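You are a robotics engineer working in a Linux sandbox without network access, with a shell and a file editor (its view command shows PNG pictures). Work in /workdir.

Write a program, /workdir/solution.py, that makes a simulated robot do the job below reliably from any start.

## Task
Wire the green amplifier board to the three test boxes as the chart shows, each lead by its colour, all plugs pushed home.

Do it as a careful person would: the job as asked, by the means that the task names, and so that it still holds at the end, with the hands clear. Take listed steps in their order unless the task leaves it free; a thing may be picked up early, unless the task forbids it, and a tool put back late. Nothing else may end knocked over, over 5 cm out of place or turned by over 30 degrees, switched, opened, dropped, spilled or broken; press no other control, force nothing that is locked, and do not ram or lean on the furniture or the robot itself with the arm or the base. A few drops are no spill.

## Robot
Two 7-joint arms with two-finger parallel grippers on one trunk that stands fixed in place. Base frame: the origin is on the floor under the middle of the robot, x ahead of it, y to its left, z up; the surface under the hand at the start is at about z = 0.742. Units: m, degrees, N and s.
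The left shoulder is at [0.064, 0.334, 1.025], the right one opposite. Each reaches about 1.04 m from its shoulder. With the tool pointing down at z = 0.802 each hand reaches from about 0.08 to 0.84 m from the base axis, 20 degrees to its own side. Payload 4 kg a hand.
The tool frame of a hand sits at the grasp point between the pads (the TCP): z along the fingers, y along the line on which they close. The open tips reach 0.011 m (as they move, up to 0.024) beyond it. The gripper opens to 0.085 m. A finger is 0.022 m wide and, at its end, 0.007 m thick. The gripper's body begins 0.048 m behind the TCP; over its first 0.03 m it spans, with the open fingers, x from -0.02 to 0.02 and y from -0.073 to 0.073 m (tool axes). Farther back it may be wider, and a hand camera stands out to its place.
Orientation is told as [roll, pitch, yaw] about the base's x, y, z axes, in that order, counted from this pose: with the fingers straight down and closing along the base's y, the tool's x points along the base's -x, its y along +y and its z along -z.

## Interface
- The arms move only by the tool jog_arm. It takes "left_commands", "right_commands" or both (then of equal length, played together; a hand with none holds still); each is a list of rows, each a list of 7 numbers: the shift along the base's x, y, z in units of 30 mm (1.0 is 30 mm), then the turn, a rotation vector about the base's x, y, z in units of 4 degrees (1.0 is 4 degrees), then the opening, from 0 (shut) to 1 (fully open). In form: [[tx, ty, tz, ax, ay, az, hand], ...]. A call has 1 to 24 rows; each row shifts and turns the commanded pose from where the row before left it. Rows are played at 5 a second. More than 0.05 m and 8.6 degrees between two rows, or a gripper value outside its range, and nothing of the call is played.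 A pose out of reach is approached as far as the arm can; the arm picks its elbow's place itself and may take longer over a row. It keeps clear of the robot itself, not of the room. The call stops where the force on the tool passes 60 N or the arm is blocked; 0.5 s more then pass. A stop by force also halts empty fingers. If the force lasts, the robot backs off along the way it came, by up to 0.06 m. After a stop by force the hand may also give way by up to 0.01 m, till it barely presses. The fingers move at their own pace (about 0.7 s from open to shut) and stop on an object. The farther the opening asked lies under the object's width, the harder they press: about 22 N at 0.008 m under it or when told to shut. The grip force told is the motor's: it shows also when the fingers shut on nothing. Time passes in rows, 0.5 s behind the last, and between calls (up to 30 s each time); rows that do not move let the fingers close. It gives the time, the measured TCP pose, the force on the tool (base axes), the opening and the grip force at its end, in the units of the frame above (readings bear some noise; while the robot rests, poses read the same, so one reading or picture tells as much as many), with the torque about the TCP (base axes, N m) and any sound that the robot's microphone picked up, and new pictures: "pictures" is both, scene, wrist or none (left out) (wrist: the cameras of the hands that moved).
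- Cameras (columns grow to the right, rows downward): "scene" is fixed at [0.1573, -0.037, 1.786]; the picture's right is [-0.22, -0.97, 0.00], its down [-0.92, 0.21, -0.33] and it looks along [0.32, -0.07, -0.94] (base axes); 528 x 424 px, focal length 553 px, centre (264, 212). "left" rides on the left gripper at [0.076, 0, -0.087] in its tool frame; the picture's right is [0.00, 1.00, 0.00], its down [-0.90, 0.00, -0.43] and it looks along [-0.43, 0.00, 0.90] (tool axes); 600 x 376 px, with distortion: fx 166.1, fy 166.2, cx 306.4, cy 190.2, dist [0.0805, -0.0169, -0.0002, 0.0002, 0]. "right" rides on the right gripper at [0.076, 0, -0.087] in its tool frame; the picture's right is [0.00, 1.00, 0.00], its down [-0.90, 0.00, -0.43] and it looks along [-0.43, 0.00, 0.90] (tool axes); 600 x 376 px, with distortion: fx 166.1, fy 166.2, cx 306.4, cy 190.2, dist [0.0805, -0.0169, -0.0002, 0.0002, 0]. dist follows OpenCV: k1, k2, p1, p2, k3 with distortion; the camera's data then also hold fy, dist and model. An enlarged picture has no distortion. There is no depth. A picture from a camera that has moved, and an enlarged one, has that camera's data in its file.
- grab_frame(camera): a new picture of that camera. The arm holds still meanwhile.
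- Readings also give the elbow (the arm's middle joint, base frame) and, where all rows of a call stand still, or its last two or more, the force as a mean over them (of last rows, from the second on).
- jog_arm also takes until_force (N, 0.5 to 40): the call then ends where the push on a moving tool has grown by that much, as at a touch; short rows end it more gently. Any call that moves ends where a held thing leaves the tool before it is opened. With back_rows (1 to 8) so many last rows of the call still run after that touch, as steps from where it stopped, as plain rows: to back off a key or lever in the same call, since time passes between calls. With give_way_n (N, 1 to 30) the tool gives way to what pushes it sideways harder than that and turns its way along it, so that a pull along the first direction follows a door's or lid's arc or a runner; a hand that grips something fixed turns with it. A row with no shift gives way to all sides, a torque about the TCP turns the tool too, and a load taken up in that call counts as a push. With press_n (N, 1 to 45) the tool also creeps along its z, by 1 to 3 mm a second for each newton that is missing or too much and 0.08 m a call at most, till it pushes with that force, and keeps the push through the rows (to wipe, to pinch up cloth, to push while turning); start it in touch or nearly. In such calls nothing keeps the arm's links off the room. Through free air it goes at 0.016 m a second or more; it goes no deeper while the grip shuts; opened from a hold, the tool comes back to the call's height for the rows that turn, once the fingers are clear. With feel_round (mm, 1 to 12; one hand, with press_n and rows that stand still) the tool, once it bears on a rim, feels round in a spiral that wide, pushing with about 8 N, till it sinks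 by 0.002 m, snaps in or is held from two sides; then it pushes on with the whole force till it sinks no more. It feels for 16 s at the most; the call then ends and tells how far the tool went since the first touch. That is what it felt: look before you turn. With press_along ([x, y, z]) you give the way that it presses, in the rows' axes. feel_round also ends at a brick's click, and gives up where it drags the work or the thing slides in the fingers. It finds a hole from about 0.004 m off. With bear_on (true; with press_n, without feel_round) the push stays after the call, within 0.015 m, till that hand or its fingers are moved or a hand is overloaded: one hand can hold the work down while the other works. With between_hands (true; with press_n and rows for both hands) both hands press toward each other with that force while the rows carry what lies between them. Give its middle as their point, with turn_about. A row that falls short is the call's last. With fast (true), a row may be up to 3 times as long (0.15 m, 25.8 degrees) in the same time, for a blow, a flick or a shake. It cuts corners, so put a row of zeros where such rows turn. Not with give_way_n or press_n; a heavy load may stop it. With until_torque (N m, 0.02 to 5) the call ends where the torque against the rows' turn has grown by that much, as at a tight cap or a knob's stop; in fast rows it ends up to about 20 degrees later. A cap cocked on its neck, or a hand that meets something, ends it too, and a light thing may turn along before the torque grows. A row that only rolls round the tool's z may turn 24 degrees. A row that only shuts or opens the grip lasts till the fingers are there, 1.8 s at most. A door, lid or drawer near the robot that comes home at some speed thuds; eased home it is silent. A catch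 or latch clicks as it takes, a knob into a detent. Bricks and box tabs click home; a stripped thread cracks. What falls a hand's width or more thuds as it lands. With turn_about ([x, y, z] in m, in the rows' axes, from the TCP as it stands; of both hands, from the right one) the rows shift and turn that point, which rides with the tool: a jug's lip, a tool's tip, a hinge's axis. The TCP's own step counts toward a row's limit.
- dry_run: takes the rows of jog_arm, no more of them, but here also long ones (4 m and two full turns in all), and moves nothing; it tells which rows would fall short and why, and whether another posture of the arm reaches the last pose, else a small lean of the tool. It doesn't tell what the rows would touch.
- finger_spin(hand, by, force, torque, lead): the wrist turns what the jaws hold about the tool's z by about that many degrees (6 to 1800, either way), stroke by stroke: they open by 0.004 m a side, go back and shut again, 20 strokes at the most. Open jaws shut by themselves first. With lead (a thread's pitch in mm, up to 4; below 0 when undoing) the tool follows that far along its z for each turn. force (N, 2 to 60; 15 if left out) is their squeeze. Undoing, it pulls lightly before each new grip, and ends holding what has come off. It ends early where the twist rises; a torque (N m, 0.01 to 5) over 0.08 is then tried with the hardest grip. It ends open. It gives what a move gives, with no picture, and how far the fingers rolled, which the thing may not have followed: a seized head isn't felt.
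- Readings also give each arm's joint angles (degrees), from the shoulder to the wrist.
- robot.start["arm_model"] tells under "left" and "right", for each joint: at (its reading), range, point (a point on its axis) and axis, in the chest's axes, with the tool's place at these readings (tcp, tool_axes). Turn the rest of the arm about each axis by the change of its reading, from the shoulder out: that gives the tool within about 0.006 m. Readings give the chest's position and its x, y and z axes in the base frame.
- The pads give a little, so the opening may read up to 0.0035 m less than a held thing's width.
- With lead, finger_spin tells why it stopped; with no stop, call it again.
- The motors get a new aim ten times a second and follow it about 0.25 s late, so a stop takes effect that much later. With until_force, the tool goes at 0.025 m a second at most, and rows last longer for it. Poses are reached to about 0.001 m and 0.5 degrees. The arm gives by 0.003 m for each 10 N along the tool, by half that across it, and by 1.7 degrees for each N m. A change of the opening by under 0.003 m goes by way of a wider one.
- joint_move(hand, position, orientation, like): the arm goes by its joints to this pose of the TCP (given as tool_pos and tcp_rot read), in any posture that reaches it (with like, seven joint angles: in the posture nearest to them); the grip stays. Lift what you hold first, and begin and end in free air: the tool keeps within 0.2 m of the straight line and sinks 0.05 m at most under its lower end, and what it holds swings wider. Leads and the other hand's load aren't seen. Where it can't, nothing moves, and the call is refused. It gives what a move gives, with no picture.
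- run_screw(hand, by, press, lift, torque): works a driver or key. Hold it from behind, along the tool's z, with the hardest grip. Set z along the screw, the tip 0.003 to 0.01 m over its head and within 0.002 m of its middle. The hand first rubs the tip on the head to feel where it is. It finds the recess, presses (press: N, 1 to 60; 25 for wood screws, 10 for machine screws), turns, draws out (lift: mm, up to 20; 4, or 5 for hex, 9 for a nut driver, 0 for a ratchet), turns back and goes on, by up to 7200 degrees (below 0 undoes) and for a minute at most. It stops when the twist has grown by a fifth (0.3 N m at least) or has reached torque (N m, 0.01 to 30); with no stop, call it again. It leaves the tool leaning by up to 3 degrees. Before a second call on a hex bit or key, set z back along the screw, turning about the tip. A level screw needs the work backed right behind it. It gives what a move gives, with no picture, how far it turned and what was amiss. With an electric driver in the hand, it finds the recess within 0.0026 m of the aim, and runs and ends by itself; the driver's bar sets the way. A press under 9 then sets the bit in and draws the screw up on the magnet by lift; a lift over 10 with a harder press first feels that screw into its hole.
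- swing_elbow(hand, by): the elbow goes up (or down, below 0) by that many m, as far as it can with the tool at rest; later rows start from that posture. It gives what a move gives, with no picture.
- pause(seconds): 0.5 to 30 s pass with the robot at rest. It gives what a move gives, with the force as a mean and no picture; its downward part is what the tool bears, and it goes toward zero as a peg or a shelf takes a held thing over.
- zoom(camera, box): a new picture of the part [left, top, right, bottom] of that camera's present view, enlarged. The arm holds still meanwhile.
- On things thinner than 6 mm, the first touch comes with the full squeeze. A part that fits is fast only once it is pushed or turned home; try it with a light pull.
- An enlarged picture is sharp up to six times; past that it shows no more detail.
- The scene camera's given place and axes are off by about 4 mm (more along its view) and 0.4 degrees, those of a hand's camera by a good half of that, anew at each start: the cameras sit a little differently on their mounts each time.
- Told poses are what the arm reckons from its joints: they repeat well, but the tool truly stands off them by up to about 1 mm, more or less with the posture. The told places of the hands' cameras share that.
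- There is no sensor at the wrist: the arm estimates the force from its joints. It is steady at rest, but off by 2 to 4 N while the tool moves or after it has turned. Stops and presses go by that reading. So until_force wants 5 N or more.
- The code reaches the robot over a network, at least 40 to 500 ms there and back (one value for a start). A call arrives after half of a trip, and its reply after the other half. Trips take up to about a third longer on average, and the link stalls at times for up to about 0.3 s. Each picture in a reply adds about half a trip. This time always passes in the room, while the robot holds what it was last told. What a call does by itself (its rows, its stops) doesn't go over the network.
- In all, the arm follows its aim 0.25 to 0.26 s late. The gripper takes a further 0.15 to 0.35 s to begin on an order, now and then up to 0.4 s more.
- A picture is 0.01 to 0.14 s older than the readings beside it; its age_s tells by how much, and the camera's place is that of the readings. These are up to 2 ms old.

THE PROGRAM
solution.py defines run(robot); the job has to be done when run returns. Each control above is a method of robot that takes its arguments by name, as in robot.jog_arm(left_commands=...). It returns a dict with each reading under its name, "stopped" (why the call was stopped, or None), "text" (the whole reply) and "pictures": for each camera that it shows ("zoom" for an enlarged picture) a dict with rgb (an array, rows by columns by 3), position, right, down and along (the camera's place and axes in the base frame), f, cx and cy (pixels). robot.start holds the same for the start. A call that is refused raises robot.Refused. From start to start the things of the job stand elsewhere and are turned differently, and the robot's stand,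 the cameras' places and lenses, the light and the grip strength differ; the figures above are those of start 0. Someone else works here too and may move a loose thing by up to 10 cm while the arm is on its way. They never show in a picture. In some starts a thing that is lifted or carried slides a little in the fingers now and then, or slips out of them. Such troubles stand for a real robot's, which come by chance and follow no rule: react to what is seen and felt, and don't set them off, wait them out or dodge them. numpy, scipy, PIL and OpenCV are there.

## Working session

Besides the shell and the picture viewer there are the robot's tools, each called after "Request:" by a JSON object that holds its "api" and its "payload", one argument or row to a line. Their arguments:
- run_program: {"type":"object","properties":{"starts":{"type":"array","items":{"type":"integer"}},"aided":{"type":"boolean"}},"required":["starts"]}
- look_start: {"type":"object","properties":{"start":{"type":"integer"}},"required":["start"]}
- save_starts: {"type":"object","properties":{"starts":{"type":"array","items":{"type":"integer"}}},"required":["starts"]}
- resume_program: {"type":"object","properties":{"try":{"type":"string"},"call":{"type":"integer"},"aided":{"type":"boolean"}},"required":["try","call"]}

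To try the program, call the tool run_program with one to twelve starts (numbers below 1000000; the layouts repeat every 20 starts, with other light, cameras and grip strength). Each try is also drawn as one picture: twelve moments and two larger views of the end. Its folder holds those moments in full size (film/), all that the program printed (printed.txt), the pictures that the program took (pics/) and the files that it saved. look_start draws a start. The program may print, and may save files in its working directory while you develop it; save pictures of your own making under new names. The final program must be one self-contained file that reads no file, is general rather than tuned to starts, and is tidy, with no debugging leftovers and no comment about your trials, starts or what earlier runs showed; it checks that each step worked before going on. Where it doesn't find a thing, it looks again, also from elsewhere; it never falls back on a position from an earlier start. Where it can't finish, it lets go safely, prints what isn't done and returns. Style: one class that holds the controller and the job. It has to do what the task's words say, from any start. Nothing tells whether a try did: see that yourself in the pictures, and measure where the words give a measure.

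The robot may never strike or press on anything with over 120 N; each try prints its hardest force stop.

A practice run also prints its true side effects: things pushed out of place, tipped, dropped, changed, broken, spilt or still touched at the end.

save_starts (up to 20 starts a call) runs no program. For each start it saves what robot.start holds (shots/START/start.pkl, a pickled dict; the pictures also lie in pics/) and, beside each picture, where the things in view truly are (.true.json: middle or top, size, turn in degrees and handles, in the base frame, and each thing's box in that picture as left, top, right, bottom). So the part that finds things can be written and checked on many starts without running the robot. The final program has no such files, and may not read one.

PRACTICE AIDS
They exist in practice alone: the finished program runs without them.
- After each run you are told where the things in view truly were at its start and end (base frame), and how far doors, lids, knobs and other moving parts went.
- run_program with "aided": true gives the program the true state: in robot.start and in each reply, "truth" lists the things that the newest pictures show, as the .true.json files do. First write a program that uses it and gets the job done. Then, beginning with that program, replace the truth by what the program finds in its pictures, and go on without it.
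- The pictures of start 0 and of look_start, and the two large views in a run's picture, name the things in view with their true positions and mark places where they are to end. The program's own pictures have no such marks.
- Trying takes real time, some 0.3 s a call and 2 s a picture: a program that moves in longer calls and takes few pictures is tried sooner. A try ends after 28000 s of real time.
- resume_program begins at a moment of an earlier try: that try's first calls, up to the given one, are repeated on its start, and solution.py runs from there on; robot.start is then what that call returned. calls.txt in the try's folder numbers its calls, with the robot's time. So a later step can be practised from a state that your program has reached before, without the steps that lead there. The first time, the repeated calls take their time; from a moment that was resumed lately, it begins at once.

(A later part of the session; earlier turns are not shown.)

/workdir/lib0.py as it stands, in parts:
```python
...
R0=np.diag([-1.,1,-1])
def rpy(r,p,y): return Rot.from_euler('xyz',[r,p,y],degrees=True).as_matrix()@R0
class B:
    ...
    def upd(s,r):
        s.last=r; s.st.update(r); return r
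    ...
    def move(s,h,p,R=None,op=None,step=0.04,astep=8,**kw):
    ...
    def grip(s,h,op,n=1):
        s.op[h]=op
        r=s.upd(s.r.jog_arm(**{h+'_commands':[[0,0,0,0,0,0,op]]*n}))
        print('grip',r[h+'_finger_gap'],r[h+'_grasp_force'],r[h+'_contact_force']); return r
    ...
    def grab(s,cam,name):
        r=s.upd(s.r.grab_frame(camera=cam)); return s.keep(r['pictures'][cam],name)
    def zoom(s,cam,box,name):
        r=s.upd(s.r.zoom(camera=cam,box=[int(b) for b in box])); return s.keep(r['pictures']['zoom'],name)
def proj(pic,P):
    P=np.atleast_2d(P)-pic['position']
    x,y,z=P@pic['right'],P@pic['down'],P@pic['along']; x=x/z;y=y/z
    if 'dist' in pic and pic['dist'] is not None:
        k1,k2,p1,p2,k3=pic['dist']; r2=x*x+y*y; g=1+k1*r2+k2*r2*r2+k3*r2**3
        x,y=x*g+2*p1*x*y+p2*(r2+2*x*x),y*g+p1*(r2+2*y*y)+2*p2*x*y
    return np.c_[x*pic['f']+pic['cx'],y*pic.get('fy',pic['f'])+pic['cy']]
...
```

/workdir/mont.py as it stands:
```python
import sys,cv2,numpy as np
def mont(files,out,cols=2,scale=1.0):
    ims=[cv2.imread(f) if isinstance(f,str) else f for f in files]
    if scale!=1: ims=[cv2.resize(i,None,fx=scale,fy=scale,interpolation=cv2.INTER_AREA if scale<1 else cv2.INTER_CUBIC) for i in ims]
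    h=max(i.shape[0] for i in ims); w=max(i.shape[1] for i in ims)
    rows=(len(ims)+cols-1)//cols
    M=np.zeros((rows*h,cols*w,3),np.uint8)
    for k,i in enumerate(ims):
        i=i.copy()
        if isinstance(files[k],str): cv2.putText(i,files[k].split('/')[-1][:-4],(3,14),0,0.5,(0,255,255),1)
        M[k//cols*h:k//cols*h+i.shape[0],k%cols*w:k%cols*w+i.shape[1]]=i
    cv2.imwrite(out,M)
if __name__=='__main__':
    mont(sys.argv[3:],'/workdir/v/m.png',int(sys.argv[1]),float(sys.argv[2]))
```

View /workdir/v/m.png

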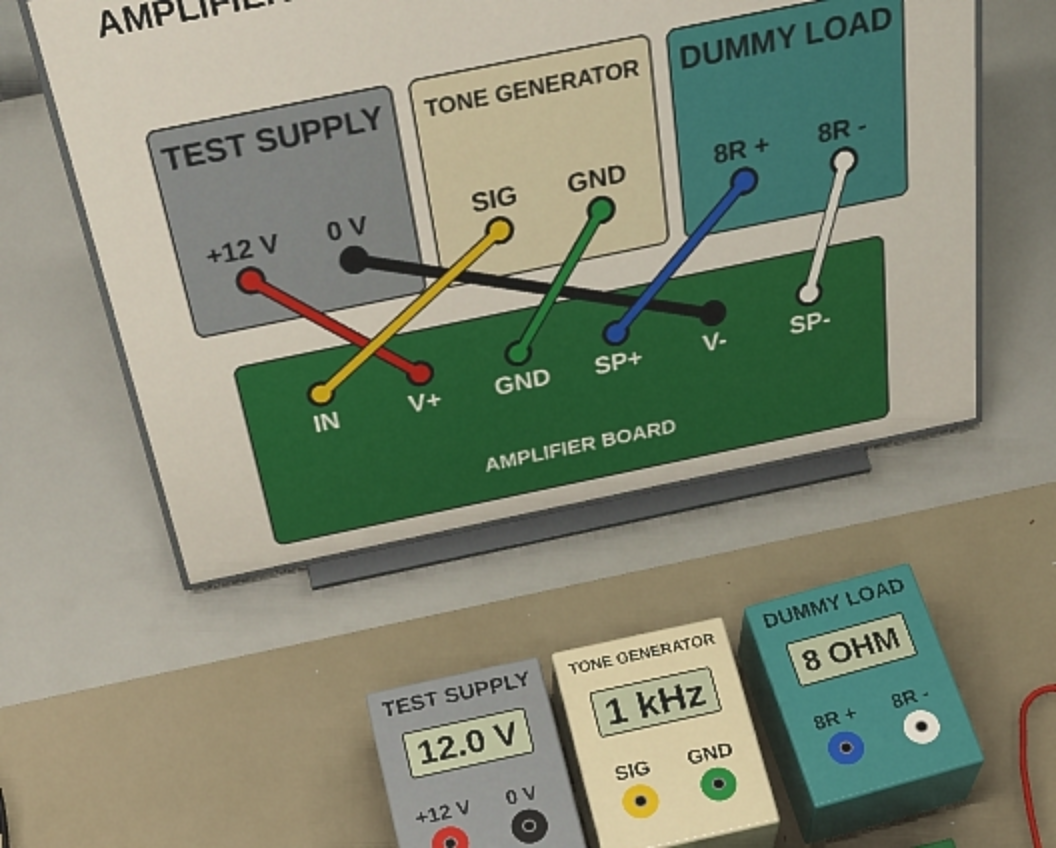

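View /workdir/runs/003_start0/film.png

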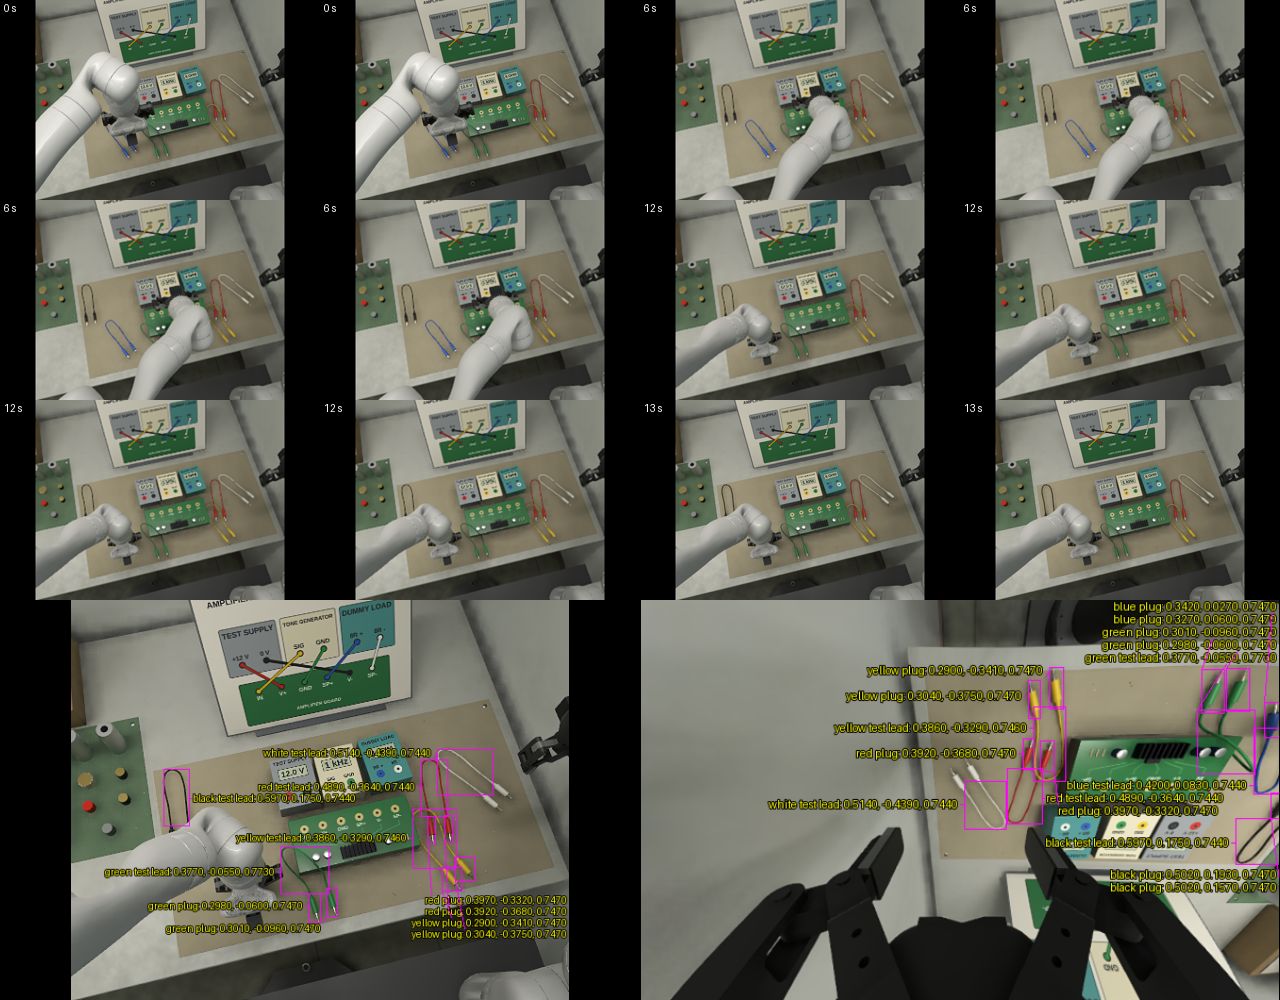

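```bash
cd /workdir; cat > solution.py <<'EOF'
import sys; sys.path.insert(0,'/workdir')
from lib0 import *
def show(r,name):
    for t in r.get('truth',[]):
        if t['name'].startswith(name): print('   ',r.get('clock'),t)
def run(robot):
    b=B(robot)
    T=robot.start['truth']
    print(type(T), len(T))
    if isinstance(T,dict): print(T.keys())
    pl=[t for t in T if t['name']=='blue plug'][0]
    c=np.array(pl['centre']); yaw=pl['yaw']-90
    R=rpy(0,0,yaw)
    b.move('left',c+[0,0,0.08],R,op=0.35)
    b.move('left',c+[0,0,0.021],R,step=0.015)
    b.grab('left','a0')
    b.grip('left',0)
    b.grab('left','a1')
    b.move('left',c+[0,0,0.15],R,step=0.015)
    b.grab('scene','a2'); show(b.last,'blue')
    b.move('left',[0.45,0.12,1.13],rpy(0,0,0),step=0.02)
    for i in range(4):
        b.grab('scene','a3'); show(b.last,'blue')
    b.upd(robot.pause(seconds=3))
    for i in range(2):
        b.grab('scene','a3'); show(b.last,'blue')
    b.grab('left','a4')
    Rr=Rot.from_euler('z',90,degrees=True).as_matrix()@rpy(0,-45,0)
    b.move('right',[0.47,-0.1,0.93],Rr)
    b.grab('right','a5'); show(b.last,'blue')
    b.grab('scene','a6')
    b.move('left',[0.45,0.12,1.13],rpy(0,60,0),step=0.02)
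    b.upd(robot.pause(seconds=3))
    b.grab('scene','a7'); show(b.last,'blue')
    b.grab('right','a8')
EOF
```

```text
(no output)
```

Request:
{"api": "run_program", "payload": {
  "starts": [1],
  "aided": true
}}

```text
start 1: the program ran to its end; ended at 30 s after 23 calls; force stops 0; side effects: rig blue lead a is still touched; picture: runs/004_start1/film.png
truly, at the start (base frame, m): red test lead middle [0.557, -0.318, 0.744]; red plug middle [0.461, -0.301, 0.747], turned 91.0 degrees; red plug middle [0.462, -0.337, 0.747], turned 91.0 degrees; black test lead middle [0.625, 0.192, 0.744]; black plug middle [0.544, 0.245, 0.747], turned 67.0 degrees; black plug middle [0.531, 0.212, 0.747], turned 67.0 degrees; yellow test lead middle [0.576, -0.403, 0.744]; yellow plug middle [0.482, -0.383, 0.747], turned 90.0 degrees; yellow plug middle [0.481, -0.419, 0.747], turned 89.0 degrees; green test lead middle [0.772, 0.1, 0.744]; green plug middle [0.677, 0.087, 0.747], turned 108.0 degrees; green plug middle [0.688, 0.053, 0.747], turned 108.0 degrees; blue test lead middle [0.538, 0.152, 0.744]; blue plug middle [0.442, 0.151, 0.747], turned 101.0 degrees; blue plug middle [0.449, 0.115, 0.747], turned 101.0 degrees; white test lead middle [0.653, -0.446, 0.744]
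truly, at the end (base frame, m): red test lead middle [0.557, -0.318, 0.744]; red plug middle [0.461, -0.301, 0.747], turned 91.0 degrees; red plug middle [0.462, -0.337, 0.747], turned 91.0 degrees; black test lead middle [0.625, 0.192, 0.744]; black plug middle [0.544, 0.245, 0.747], turned 67.0 degrees; black plug middle [0.531, 0.212, 0.747], turned 67.0 degrees; yellow test lead middle [0.576, -0.403, 0.744]; yellow plug middle [0.482, -0.383, 0.747], turned 90.0 degrees; yellow plug middle [0.481, -0.419, 0.747], turned 89.0 degrees; green test lead middle [0.772, 0.1, 0.744]; green plug middle [0.677, 0.087, 0.747], turned 108.0 degrees; green plug middle [0.688, 0.053, 0.747], turned 108.0 degrees; blue test lead middle [0.496, 0.127, 0.975]; blue plug middle [0.443, 0.121, 1.112], turned 88.0 degrees; blue plug middle [0.499, 0.117, 0.813], turned -104.0 degrees; white test lead middle [0.653, -0.446, 0.744]
re': [0.507, 0.112, 0.827], 'size': [0.012, 0.012, 0.057], 'yaw': -107.0, 'tilt': 5, 'foot_top_z': [0.798, 0.856]}
    None {'name': 'blue test lead', 'centre': [0.512, 0.127, 0.988], 'corners': [[0.477, 0.121, 1.108], [0.477, 0.121, 1.108], [0.514, 0.116, 0.858], [0.52, 0.14, 0.986]], 'top_z': 1.108}
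    None {'name': 'blue plug', 'centre': [0.45, 0.121, 1.108], 'size': [0.012, 0.012, 0.057], 'yaw': 90.0, 'tilt': 90, 'foot_top_z': [1.101, 1.115]}
    None {'name': 'blue plug', 'centre': [0.513, 0.115, 0.827], 'size': [0.012, 0.012, 0.057], 'yaw': -106.0, 'tilt': 3, 'foot_top_z': [0.798, 0.856]}
    None {'name': 'blue test lead', 'centre': [0.512, 0.127, 0.988], 'corners': [[0.477, 0.121, 1.108], [0.477, 0.121, 1.108], [0.514, 0.116, 0.858], [0.52, 0.14, 0.986]], 'top_z': 1.108}
    None {'name': 'blue plug', 'centre': [0.45, 0.121, 1.108], 'size': [0.012, 0.012, 0.057], 'yaw': 90.0, 'tilt': 90, 'foot_top_z': [1.101, 1.115]}
    None {'name': 'blue plug', 'centre': [0.513, 0.115, 0.827], 'size': [0.012, 0.012, 0.057], 'yaw': -106.0, 'tilt': 3, 'foot_top_z': [0.798, 0.856]}
STOP stopped in row 5 (right hand): the arm was blocked (upper arm on something outside); the commanded pose is now the measured one
right t 22.4 at [ 0.4484 -0.2619  1.0573] err [ -21.6 -161.9  127.3] 73.46 F [0.1, 0.7, -0.9] gap 0.0851 0.2 q [-56.1, 26.2, -84.9, 97.2, 22.0, 70.2, 170.7]
    None {'name': 'blue test lead', 'centre': [0.512, 0.127, 0.988], 'corners': [[0.476, 0.12, 1.108], [0.476, 0.12, 1.108], [0.514, 0.116, 0.858], [0.52, 0.14, 0.986]], 'top_z': 1.108}
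    None {'name': 'blue plug', 'centre': [0.45, 0.12, 1.108], 'size': [0.012, 0.012, 0.057], 'yaw': 90.0, 'tilt': 90, 'foot_top_z': [1.101, 1.114]}
    None {'name': 'blue plug', 'centre': [0.513, 0.115, 0.827], 'size': [0.012, 0.012, 0.057], 'yaw': -106.0, 'tilt': 3, 'foot_top_z': [0.798, 0.856]}
left t 25.2 at [0.4509 0.1216 1.1313] err [0.9 1.6 1.3] 38.4 F [0.6, -1.7, 0.4] gap 0.0119 21.6 q [10.8, 36.4, -28.5, 47.1, 3.9, 117.5, 144.5]
    None {'name': 'blue test lead', 'centre': [0.496, 0.127, 0.975], 'corners': [[0.467, 0.121, 1.102], [0.499, 0.117, 0.839], [0.502, 0.14, 0.965], [0.467, 0.121, 1.102]], 'top_z': 1.102}
    None {'name': 'blue plug', 'centre': [0.443, 0.121, 1.112], 'size': [0.012, 0.012, 0.057], 'yaw': 88.0, 'tilt': 112, 'foot_top_z': [1.095, 1.129]}
    None {'name': 'blue plug', 'centre': [0.499, 0.117, 0.813], 'size': [0.012, 0.012, 0.057], 'yaw': -104.0, 'tilt': 2, 'foot_top_z': [0.784, 0.842]}
```

```bash
cd /workdir/runs/004_start1; cut -c1-220 printed.txt | head -30; python3 ../../mont.py 3 1 a[0-8].png; python3 -c "
import pickle
print(pickle.load(open('a5.pkl','rb'))['state']['right_elbow'])"
```

```text
<class 'list'> 16
left t 2.1 at [0.4422 0.1501 0.827 ] err [ 0.2 -0.9  0. ] 0.24 F [-0.4, -0.9, 0.3] gap 0.0297 0.1 q [14.5, 33.4, -14.9, 108.3, 12.5, 39.8, 132.5]
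left t 3.8 at [0.4417 0.1513 0.7682] err [-0.3  0.3  0.2] 0.32 F [-2.2, -0.1, 1.6] gap 0.0297 0.0 q [16.4, 40.2, -12.4, 110.7, 15.6, 30.8, 129.3]
grip 0.0119 21.7 [-1.9, -0.4, 1.2]
left t 9.0 at [0.4422 0.1505 0.8978] err [ 0.2 -0.5  0.8] 0.17 F [-1.4, -0.3, -0.5] gap 0.0119 21.9 q [12.5, 26.4, -17.4, 103.7, 9.8, 51.2, 134.8]
    None {'name': 'blue test lead', 'centre': [0.528, 0.161, 0.804], 'corners': [[0.468, 0.155, 0.876], [0.475, 0.118, 0.747], [0.573, 0.178, 0.787], [0.569, 0.19, 0.807]], 'top_z': 0.876}
    None {'name': 'blue plug', 'centre': [0.442, 0.15, 0.877], 'size': [0.012, 0.012, 0.057], 'yaw': 101.0, 'tilt': 90, 'foot_top_z': [0.87, 0.883]}
    None {'name': 'blue plug', 'centre': [0.45, 0.11, 0.748], 'size': [0.012, 0.012, 0.057], 'yaw': 109.0, 'tilt': 90, 'foot_top_z': [0.74, 0.755]}
left t 12.9 at [0.4505 0.1204 1.1291] err [ 0.5  0.4 -0.9] 0.14 F [-0.2, 0.2, 0.3] gap 0.0119 22.2 q [13.0, 19.6, -23.4, 69.0, 7.7, 92.9, 145.3]
    None {'name': 'blue test lead', 'centre': [0.502, 0.121, 0.988], 'corners': [[0.477, 0.12, 1.108], [0.487, 0.103, 0.856], [0.511, 0.126, 1.039], [0.513, 0.136, 0.997]], 'top_z': 1.108}
    None {'name': 'blue plug', 'centre': [0.45, 0.121, 1.108], 'size': [0.012, 0.012, 0.057], 'yaw': 90.0, 'tilt': 90, 'foot_top_z': [1.101, 1.115]}
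    None {'name': 'blue plug', 'centre': [0.482, 0.102, 0.83], 'size': [0.012, 0.012, 0.057], 'yaw': -111.0, 'tilt': 11, 'foot_top_z': [0.8, 0.86]}
    None {'name': 'blue test lead', 'centre': [0.506, 0.123, 0.988], 'corners': [[0.477, 0.121, 1.108], [0.498, 0.108, 0.855], [0.513, 0.129, 1.031], [0.516, 0.138, 0.998]], 'top_z': 1.108}
    None {'name': 'blue plug', 'centre': [0.45, 0.121, 1.108], 'size': [0.012, 0.012, 0.057], 'yaw': 90.0, 'tilt': 90, 'foot_top_z': [1.101, 1.115]}
    None {'name': 'blue plug', 'centre': [0.494, 0.107, 0.828], 'size': [0.012, 0.012, 0.057], 'yaw': -109.0, 'tilt': 8, 'foot_top_z': [0.799, 0.858]}
    None {'name': 'blue test lead', 'centre': [0.509, 0.125, 0.988], 'corners': [[0.477, 0.121, 1.108], [0.477, 0.121, 1.108], [0.515, 0.13, 1.027], [0.518, 0.139, 0.998]], 'top_z': 1.108}
    None {'name': 'blue plug', 'centre': [0.45, 0.121, 1.108], 'size': [0.012, 0.012, 0.057], 'yaw': 90.0, 'tilt': 90, 'foot_top_z': [1.101, 1.115]}
    None {'name': 'blue plug', 'centre': [0.502, 0.11, 0.828], 'size': [0.012, 0.012, 0.057], 'yaw': -108.0, 'tilt': 6, 'foot_top_z': [0.798, 0.857]}
    None {'name': 'blue test lead', 'centre': [0.51, 0.125, 0.988], 'corners': [[0.477, 0.121, 1.108], [0.477, 0.121, 1.108], [0.516, 0.131, 0.959], [0.518, 0.139, 0.998]], 'top_z': 1.108}
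    None {'name': 'blue plug', 'centre': [0.45, 0.121, 1.108], 'size': [0.012, 0.012, 0.057], 'yaw': 90.0, 'tilt': 90, 'foot_top_z': [1.101, 1.115]}
    None {'name': 'blue plug', 'centre': [0.507, 0.112, 0.827], 'size': [0.012, 0.012, 0.057], 'yaw': -107.0, 'tilt': 5, 'foot_top_z': [0.798, 0.856]}
    None {'name': 'blue test lead', 'centre': [0.512, 0.127, 0.988], 'corners': [[0.477, 0.121, 1.108], [0.477, 0.121, 1.108], [0.514, 0.116, 0.858], [0.52, 0.14, 0.986]], 'top_z': 1.108}
    None {'name': 'blue plug', 'centre': [0.45, 0.121, 1.108], 'size': [0.012, 0.012, 0.057], 'yaw': 90.0, 'tilt': 90, 'foot_top_z': [1.101, 1.115]}
    None {'name': 'blue plug', 'centre': [0.513, 0.115, 0.827], 'size': [0.012, 0.012, 0.057], 'yaw': -106.0, 'tilt': 3, 'foot_top_z': [0.798, 0.856]}
    None {'name': 'blue test lead', 'centre': [0.512, 0.127, 0.988], 'corners': [[0.477, 0.121, 1.108], [0.477, 0.121, 1.108], [0.514, 0.116, 0.858], [0.52, 0.14, 0.986]], 'top_z': 1.108}
    None {'name': 'blue plug', 'centre': [0.45, 0.121, 1.108], 'size': [0.012, 0.012, 0.057], 'yaw': 90.0, 'tilt': 90, 'foot_top_z': [1.101, 1.115]}
    None {'name': 'blue plug', 'centre': [0.513, 0.115, 0.827], 'size': [0.012, 0.012, 0.057], 'yaw': -106.0, 'tilt': 3, 'foot_top_z': [0.798, 0.856]}
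STOP stopped in row 5 (right hand): the arm was blocked (upper arm on something outside); the commanded pose is now the measured one
right t 22.4 at [ 0.4484 -0.2619  1.0573] err [ -21.6 -161.9  127.3] 73.46 F [0.1, 0.7, -0.9] gap 0.0851 0.2 q [-56.1, 26.2, -84.9, 97.2, 22.0, 70.2, 170.7]
    None {'name': 'blue test lead', 'centre': [0.512, 0.127, 0.988], 'corners': [[0.476, 0.12, 1.108], [0.476, 0.12, 1.108], [0.514, 0.116, 0.858], [0.52, 0.14, 0.986]], 'top_z': 1.108}
[0.1509, -0.4859, 1.405]
```

View /workdir/v/m.png

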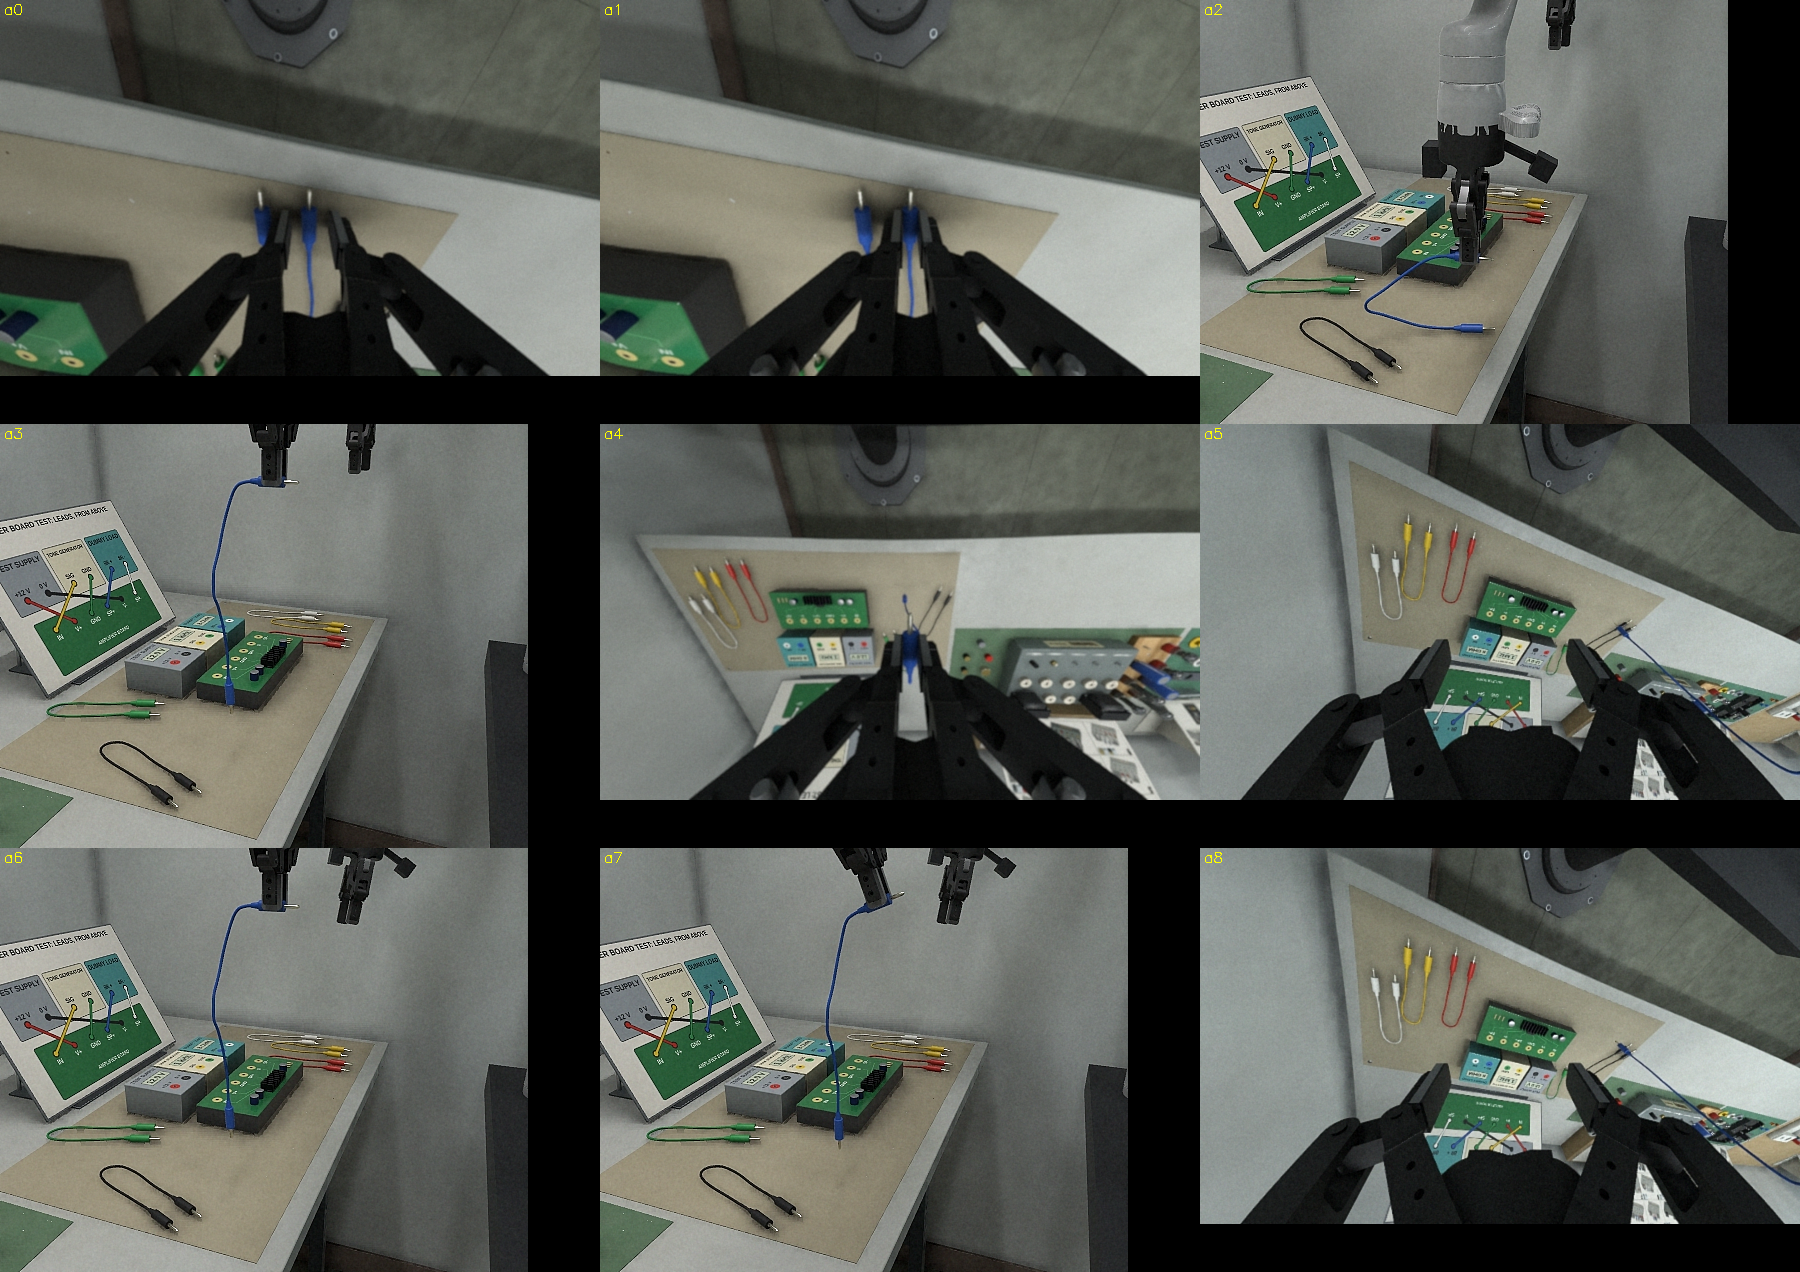

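```bash
cd /workdir; cat >> lib0.py <<'EOF'
def skew(a): return np.array([[0,-a[2],a[1]],[a[2],0,-a[0]],[-a[1],a[0],0]])
class Arm:
    def __init__(s,start,h):
        m=start['arm_model'][h]; s.at=np.radians(m['at']); s.rng=np.radians(m['range'])
        A=np.array(start['chest axes']).T; c=np.array(start['chest position'])
        s.pt=np.array(m['point'])@A.T+c; s.ax=np.array(m['axis'])@A.T; s.ax/=np.linalg.norm(s.ax,axis=1,keepdims=True)
        s.tcp=A@m['tcp']+c; s.R=Rot.from_matrix(A@np.array(m['tool_axes']).T).as_matrix()
        s.K=[skew(a) for a in s.ax]; s.K2=[k@k for k in s.K]
    def fk(s,q):
        R=np.eye(3);t=np.zeros(3);P=[];X=[]
        for i in range(7):
            P.append(R@s.pt[i]+t);X.append(R@s.ax[i]);d=q[i]-s.at[i]
            Q=np.eye(3)+np.sin(d)*s.K[i]+(1-np.cos(d))*s.K2[i]
            t=t+R@(s.pt[i]-Q@s.pt[i]);R=R@Q
        return R@s.tcp+t,R@s.R,np.array(P),np.array(X)
    def ik(s,q,p,R,it=30):
        q=np.array(q,float)
        for _ in range(it):
            p0,Ra,P,X=s.fk(q)
            e=np.r_[p-p0,Rot.from_matrix(R@Ra.T).as_rotvec()]
            if np.abs(e).max()<1e-5: break
            J=np.vstack([np.cross(X,p0-P).T,X.T])
            dq=J.T@np.linalg.solve(J@J.T+1e-5*np.eye(6),e); q+=dq*min(1,0.3/np.abs(dq).max())
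        return q,np.abs(e).max()
def lean(head,tilt): return Rot.from_euler('z',head,degrees=True).as_matrix()@rpy(0,-tilt,0)
EOF
cat > t2.py <<'EOF'
from lib0 import *
np.set_printoptions(precision=3,suppress=True,linewidth=150)
st=pickle.load(open('shots/0/start.pkl','rb'))
A=Arm(st,'left')
q=A.at
path=[([0.3763,0.0023,1.0317],rpy(0,0,0)),([0.50,-0.15,0.90],rpy(0,0,0)),([0.45,-0.15,0.95],rpy(0,-35,0)),([0.36,0.045,0.80],rpy(0,0,0))]
for (p0,Ra),(p1,Rb) in zip(path,path[1:]):
    w=Rot.from_matrix(Rb@Ra.T).as_rotvec()
    for t in np.linspace(0,1,20): q,e=A.ik(q,np.array(p0)*(1-t)+np.array(p1)*t,Rot.from_rotvec(w*t).as_matrix()@Ra)
    print(np.degrees(q),e)
for q in [[45.2, 54.9, -6.5, 45.9, 5.4, 79.4, 130.0],[74.3, 37.4, 13.9, 83.6, 31.5, 48.1, 96.8],[36.9, 35.0, -8.9, 111.6, 8.7, 33.8, 128.9]]:
    print(A.fk(np.radians(q))[0])
for h in ('left','right'):
    p,R,P,X=Arm(st,h).fk(np.zeros(7)); print(p,R,P,X,sep='\n')
for s in range(20):
    d=pickle.load(open(f'shots/{s}/start.pkl','rb'));print(s,d['left_joint angles'],d['right_joint angles'],d['right_elbow'])
EOF
python3 t2.py
cat > solution.py <<'EOF'
import sys; sys.path.insert(0,'/workdir')
from lib0 import *
def run(robot):
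    b=B(robot)
    b.move('left',[0.45,0.25,0.95],rpy(0,0,0),op=0.35)
    p=b.grab('scene','a0'); u=proj(p,[0.45,0.25,1.03])[0]
    b.zoom('scene',[u[0]-140,max(0,u[1]-130),u[0]+140,u[1]+110],'a1')
    b.move('left',[0.45,0.25,0.95],rpy(0,0,-50),op=0.35)
    b.move('left',[0.45,0.25,0.95],rpy(0,0,-100),op=0.35)
    b.zoom('scene',[u[0]-140,max(0,u[1]-130),u[0]+140,u[1]+110],'a2')
    b.move('left',[0.45,0.25,0.95],rpy(0,0,-160),op=0.14)
    b.zoom('scene',[u[0]-140,max(0,u[1]-130),u[0]+140,u[1]+110],'a3')
    b.grab('right','a4')
    A=Arm(robot.start,'right')
    q=np.radians([0,20,0,90,0,70,0.]); 
    for p,R,q in [([0.45,-0.3,1.0],rpy(0,0,180),q),([0.45,-0.3,1.0],rpy(0,0,-30),np.radians([0,20,0,90,0,70,-150.]))]:
        q,e=A.ik(q,np.array(p),R); print(np.degrees(q),e)
        e=Rot.from_matrix(R@R0).as_euler('xyz',degrees=True)
        r=b.upd(robot.joint_move(hand='right',position=p,orientation=e.tolist(),like=np.degrees(q).tolist())); print(r['text'][:1200])
    b.grab('right','a5')
EOF
```

```text
[ 45.65   54.728  -5.006  46.259   4.154  79.14  130.699] 4.348043599888829e-07
[74.541 37.181 14.4   83.482 30.827 48.176 97.406] 5.329042501770532e-07
[ 38.058  35.086  -7.524 111.38    7.733  34.006 129.377] 3.309743047568357e-07
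[ 0.5   -0.151  0.901]
[ 0.45  -0.15   0.947]
[0.36  0.045 0.801]
[0.06  0.329 2.069]
[[-1.     0.001  0.   ]
 [-0.001 -1.    -0.   ]
 [ 0.    -0.     1.   ]]
[[0.06  0.33  0.896]
 [0.06  0.335 1.025]
 [0.06  0.342 1.235]
 [0.06  0.335 1.446]
 [0.06  0.329 1.654]
 [0.06  0.329 1.76 ]
 [0.06  0.329 1.927]]
[[ 0.     0.    -1.   ]
 [-0.001  1.     0.   ]
 [ 0.    -0.     1.   ]
 [-0.001  1.    -0.   ]
 [ 0.    -0.     1.   ]
 [-0.001  1.     0.   ]
 [ 0.    -0.     1.   ]]
[ 0.06  -0.329  2.069]
[[-1.  0. -0.]
 [-0. -1. -0.]
 [-0. -0.  1.]]
[[ 0.06  -0.33   0.896]
 [ 0.06  -0.335  1.025]
 [ 0.06  -0.342  1.235]
 [ 0.06  -0.335  1.446]
 [ 0.06  -0.329  1.654]
 [ 0.06  -0.329  1.76 ]
 [ 0.06  -0.329  1.927]]
[[ 0.     0.     1.   ]
 [-0.     1.     0.   ]
 [ 0.     0.    -1.   ]
 [-0.     1.    -0.   ]
 [ 0.    -0.    -1.   ]
 [-0.001  1.     0.   ]
 [ 0.     0.    -1.   ]]
0 [41.1, 21.3, -7.0, 82.8, 2.6, 76.0, 131.7] [1.9, 12.5, 33.2, 101.2, -7.4, 68.6, -146.6] [0.1549, -0.3331, 1.4349]
1 [26.7, 19.7, -23.2, 86.6, 7.9, 75.4, 129.3] [-45.4, 19.3, -65.9, 84.7, 17.7, 87.2, 160.0] [0.1471, -0.4319, 1.4239]
2 [17.5, 22.8, -21.5, 79.4, 8.3, 79.4, 141.0] [28.9, 39.0, 70.1, 83.5, -36.6, 82.8, -138.6] [0.301, -0.208, 1.348]
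3 [20.8, 23.9, -19.0, 77.5, 7.7, 79.8, 140.3] [11.3, 16.9, 39.3, 99.2, -11.5, 67.9, -148.9] [0.1851, -0.3119, 1.4259]
4 [38.7, 16.6, -4.6, 87.5, 1.4, 76.0, 136.5] [23.1, 19.0, 50.4, 92.6, -15.1, 75.6, -150.5] [0.193, -0.2812, 1.421]
5 [30.8, 22.9, -4.9, 68.9, 1.9, 88.2, 144.5] [-30.1, 26.3, -60.3, 85.9, 23.0, 80.9, 148.9] [0.2131, -0.4279, 1.4038]
6 [12.1, 24.9, -30.3, 81.6, 12.6, 76.9, 137.1] [12.6, 35.2, 50.5, 76.6, -26.8, 80.2, -142.9] [0.3029, -0.2839, 1.366]
7 [12.6, 35.7, -26.6, 70.2, 15.5, 77.4, 141.8] [27.6, 19.6, 56.8, 88.5, -16.6, 80.8, -149.6] [0.1939, -0.269, 1.4191]
8 [53.7, 24.4, 6.9, 75.7, -2.8, 80.1, 133.1] [19.9, 12.8, 51.2, 90.2, -10.1, 81.7, -148.0] [0.155, -0.3041, 1.4339]
9 [13.6, 21.8, -25.4, 78.6, 9.3, 81.7, 141.1] [-27.9, 24.2, -51.5, 92.5, 19.6, 72.8, 153.0] [0.2049, -0.4151, 1.411]
10 [7.2, 33.8, -32.1, 70.7, 17.5, 80.2, 142.3] [-34.4, 23.2, -62.4, 80.7, 20.4, 88.2, 153.2] [0.1869, -0.428, 1.414]
11 [12.4, 36.0, -29.2, 66.4, 16.8, 81.6, 140.7] [24.4, 36.7, 52.5, 75.2, -28.7, 81.5, -153.4] [0.2961, -0.2321, 1.3591]
12 [38.7, 18.1, -6.4, 86.6, 2.0, 75.3, 134.7] [-96.2, -27.5, -54.8, 111.5, -22.3, 85.6, -133.4] [0.0727, -0.131, 1.3959]
13 [7.1, 35.0, -33.4, 71.4, 18.8, 78.9, 140.8] [-26.6, 19.4, -45.9, 88.6, 14.1, 78.0, 159.5] [0.1779, -0.3969, 1.423]
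14 [13.8, 21.2, -25.2, 75.6, 8.9, 85.1, 141.7] [47.7, 30.0, 70.1, 91.6, -28.6, 78.7, -154.4] [0.2119, -0.1769, 1.3859]
15 [2.5, 28.5, -27.3, 80.0, 13.1, 74.6, 149.5] [-28.1, 14.4, -41.3, 84.2, 9.6, 84.9, 166.8] [0.146, -0.3841, 1.4331]
16 [7.4, 21.6, -31.1, 84.9, 11.2, 76.6, 140.8] [35.5, 28.2, 58.5, 80.3, -23.9, 84.5, -157.9] [0.2311, -0.2188, 1.3931]
17 [1.2, 22.1, -40.0, 82.1, 14.1, 80.9, 138.6] [-30.6, 21.9, -71.8, 89.0, 20.8, 84.3, 138.0] [0.1859, -0.4151, 1.417]
18 [13.3, 22.7, -25.5, 82.9, 9.8, 76.6, 140.5] [-27.8, 18.3, -45.6, 88.2, 13.2, 79.1, 161.1] [0.17, -0.3961, 1.4261]
19 [-5.1, 18.5, -42.3, 83.1, 12.5, 83.1, 142.8] [-43.2, 19.2, -61.3, 90.2, 17.0, 80.8, 160.4] [0.151, -0.4271, 1.4239]
```

Request:
{"api": "run_program", "payload": {
  "starts": [4]
}}

```text
start 4: the program ran to its end; ended at 25 s after 12 calls; force stops 0; side effects: none; picture: runs/005_start4/film.png
truly, at the start (base frame, m): red test lead middle [0.48, -0.288, 0.748]; red plug middle [0.407, -0.223, 0.747], turned 58.0 degrees; red plug middle [0.39, -0.254, 0.747], turned 60.0 degrees; black test lead middle [0.49, 0.192, 0.744]; black plug middle [0.403, 0.234, 0.747], turned 75.0 degrees; black plug middle [0.394, 0.2, 0.747], turned 75.0 degrees; yellow test lead middle [0.527, -0.348, 0.745]; yellow plug middle [0.431, -0.347, 0.748], turned 101.0 degrees; yellow plug middle [0.436, -0.382, 0.747], turned 101.0 degrees; green test lead middle [0.552, 0.051, 0.744]; green plug middle [0.459, 0.074, 0.747], turned 87.0 degrees; green plug middle [0.457, 0.038, 0.747], turned 87.0 degrees; blue test lead middle [0.671, 0.121, 0.744]; blue plug middle [0.576, 0.136, 0.747], turned 91.0 degrees; blue plug middle [0.577, 0.1, 0.747], turned 91.0 degrees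; white test lead middle [0.513, -0.454, 0.744]
truly, at the end (base frame, m): red test lead middle [0.48, -0.288, 0.748]; red plug middle [0.407, -0.223, 0.747], turned 58.0 degrees; red plug middle [0.39, -0.254, 0.747], turned 60.0 degrees; black test lead middle [0.49, 0.192, 0.744]; black plug middle [0.403, 0.234, 0.747], turned 75.0 degrees; black plug middle [0.394, 0.2, 0.747], turned 75.0 degrees; yellow test lead middle [0.527, -0.348, 0.745]; yellow plug middle [0.431, -0.347, 0.748], turned 101.0 degrees; yellow plug middle [0.436, -0.382, 0.747], turned 101.0 degrees; green test lead middle [0.552, 0.051, 0.744]; green plug middle [0.459, 0.074, 0.747], turned 87.0 degrees; green plug middle [0.457, 0.038, 0.747], turned 87.0 degrees; blue test lead middle [0.671, 0.121, 0.744]; blue plug middle [0.576, 0.136, 0.747], turned 91.0 degrees; blue plug middle [0.577, 0.1, 0.747], turned 91.0 degrees; white test lead middle [0.513, -0.454, 0.744]
left t 1.9 at [0.4505 0.2506 0.9499] err [ 0.5  0.6 -0.1] 0.1 F [-0.6, 0.7, -1.9] gap 0.0296 0.1 q [11.9, 18.2, 0.9, 103.5, -0.4, 58.5, 169.2]
left t 4.4 at [0.4498 0.2499 0.9506] err [-0.2 -0.1  0.6] 0.32 F [-0.9, 1.9, -0.3] gap 0.0296 0.0 q [-36.1, 41.9, -79.7, 102.2, 43.1, 73.7, 175.5]
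left t 6.1 at [0.4488 0.2487 0.9495] err [-1.2 -1.3 -0.5] 20.2 F [-1.2, 2.9, 0.0] gap 0.0296 0.0 q [-25.9, 79.2, -121.6, 102.7, 70.8, 117.4, 175.4]
left t 7.5 at [0.448  0.2484 0.9496] err [-2.  -1.6 -0.4] 80.1 F [-1.4, 4.4, -1.3] gap 0.0116 0.0 q [-25.9, 79.1, -121.5, 102.8, 70.6, 117.4, 175.2]
[ 3.28737831 14.03502895 -1.13926143 99.101635    0.29600381 66.85855201
 -4.53144221] 3.0360920999505936e-09
clock: 15.8
left_tool_pos: [0.448, 0.2484, 0.9496]
left_tcp_rot: [0.2, 0.0, -79.9]
left_contact_force: [-1.6, 2.6, -1.4]
left_wrist_torque: [-0.21, -0.2, -0.26]
left_finger_gap: 0.0116
left_grasp_force: 0.1
left_joint angles: [-25.9, 79.1, -121.5, 102.8, 70.6, 117.4, 175.2]
left_elbow: [0.4239, 0.5238, 1.11]
right_tool_pos: [0.4494, -0.2998, 0.9998]
right_tcp_rot: [0.1, -0.2, 179.8]
right_contact_force: [-0.7, 1.8, 0.3]
right_wrist_torque: [-0.4, -0.28, 0.07]
right_finger_gap: 0.0853
right_grasp_force: 0.0
right_joint angles: [4.5, 14.1, 0.3, 99.0, 0.0, 67.1, -4.4]
right_elbow: [0.1629, -0.327, 1.4329]
chest position: [0.0001, -0.0, 1.0248]
chest axes: [[1.0, 0.0, 0.0], [0.0, 1.0, 0.0], [0.0, 0.0, 1.0]]
[  11.93793117   13.87408467    9.76754331   99.41564721   -2.53966849
   66.91647525 -211.47650831] 1.4291441685949736e-07
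clock: 24.9
left_tool_pos: [0.448, 0.2484, 0.9496]
left_tcp_rot: [0.2, 0.0, -79.9]
left_contact_force: [-0.9, 2.3, -1.0]
left_wrist_torque: [-0.31, -0.12, -0.2]
left_finger_gap: 0.0116
left_grasp_force: 0.1
left_joint angles: [-25.9, 79.1, -121.5, 102.8, 70.6, 117.3, 175.2]
left_elbow: [0.4239, 0.5238, 1.11]
right_tool_pos: [0.4499, -0.3, 0.9995]
right_tcp_rot: [0.1, 0.1, -30.1]
right_contact_force: [-1.5, 0.5, 0.3]
right_wrist_torque: [-0.28, -0.05, 0.04]
right_finger_gap: 0.0853
right_grasp_force: 0.0
right_joint angles: [59.5, 38.7, 93.0, 100.9, -39.0, 83.5, -170.4]
right_elbow: [0.2069, -0.1048, 1.3491]
chest position: [0.0001, -0.0, 1.0248]
chest axes: [[1.0, 0.0, 0.0], [0.0, 1.0, 0.0], [0.0, 0.0, 1.0]]
```

```bash
cd /workdir/runs/005_start4; python3 ../../mont.py 3 1 a[0-8].png
```

```text
(no output)
```

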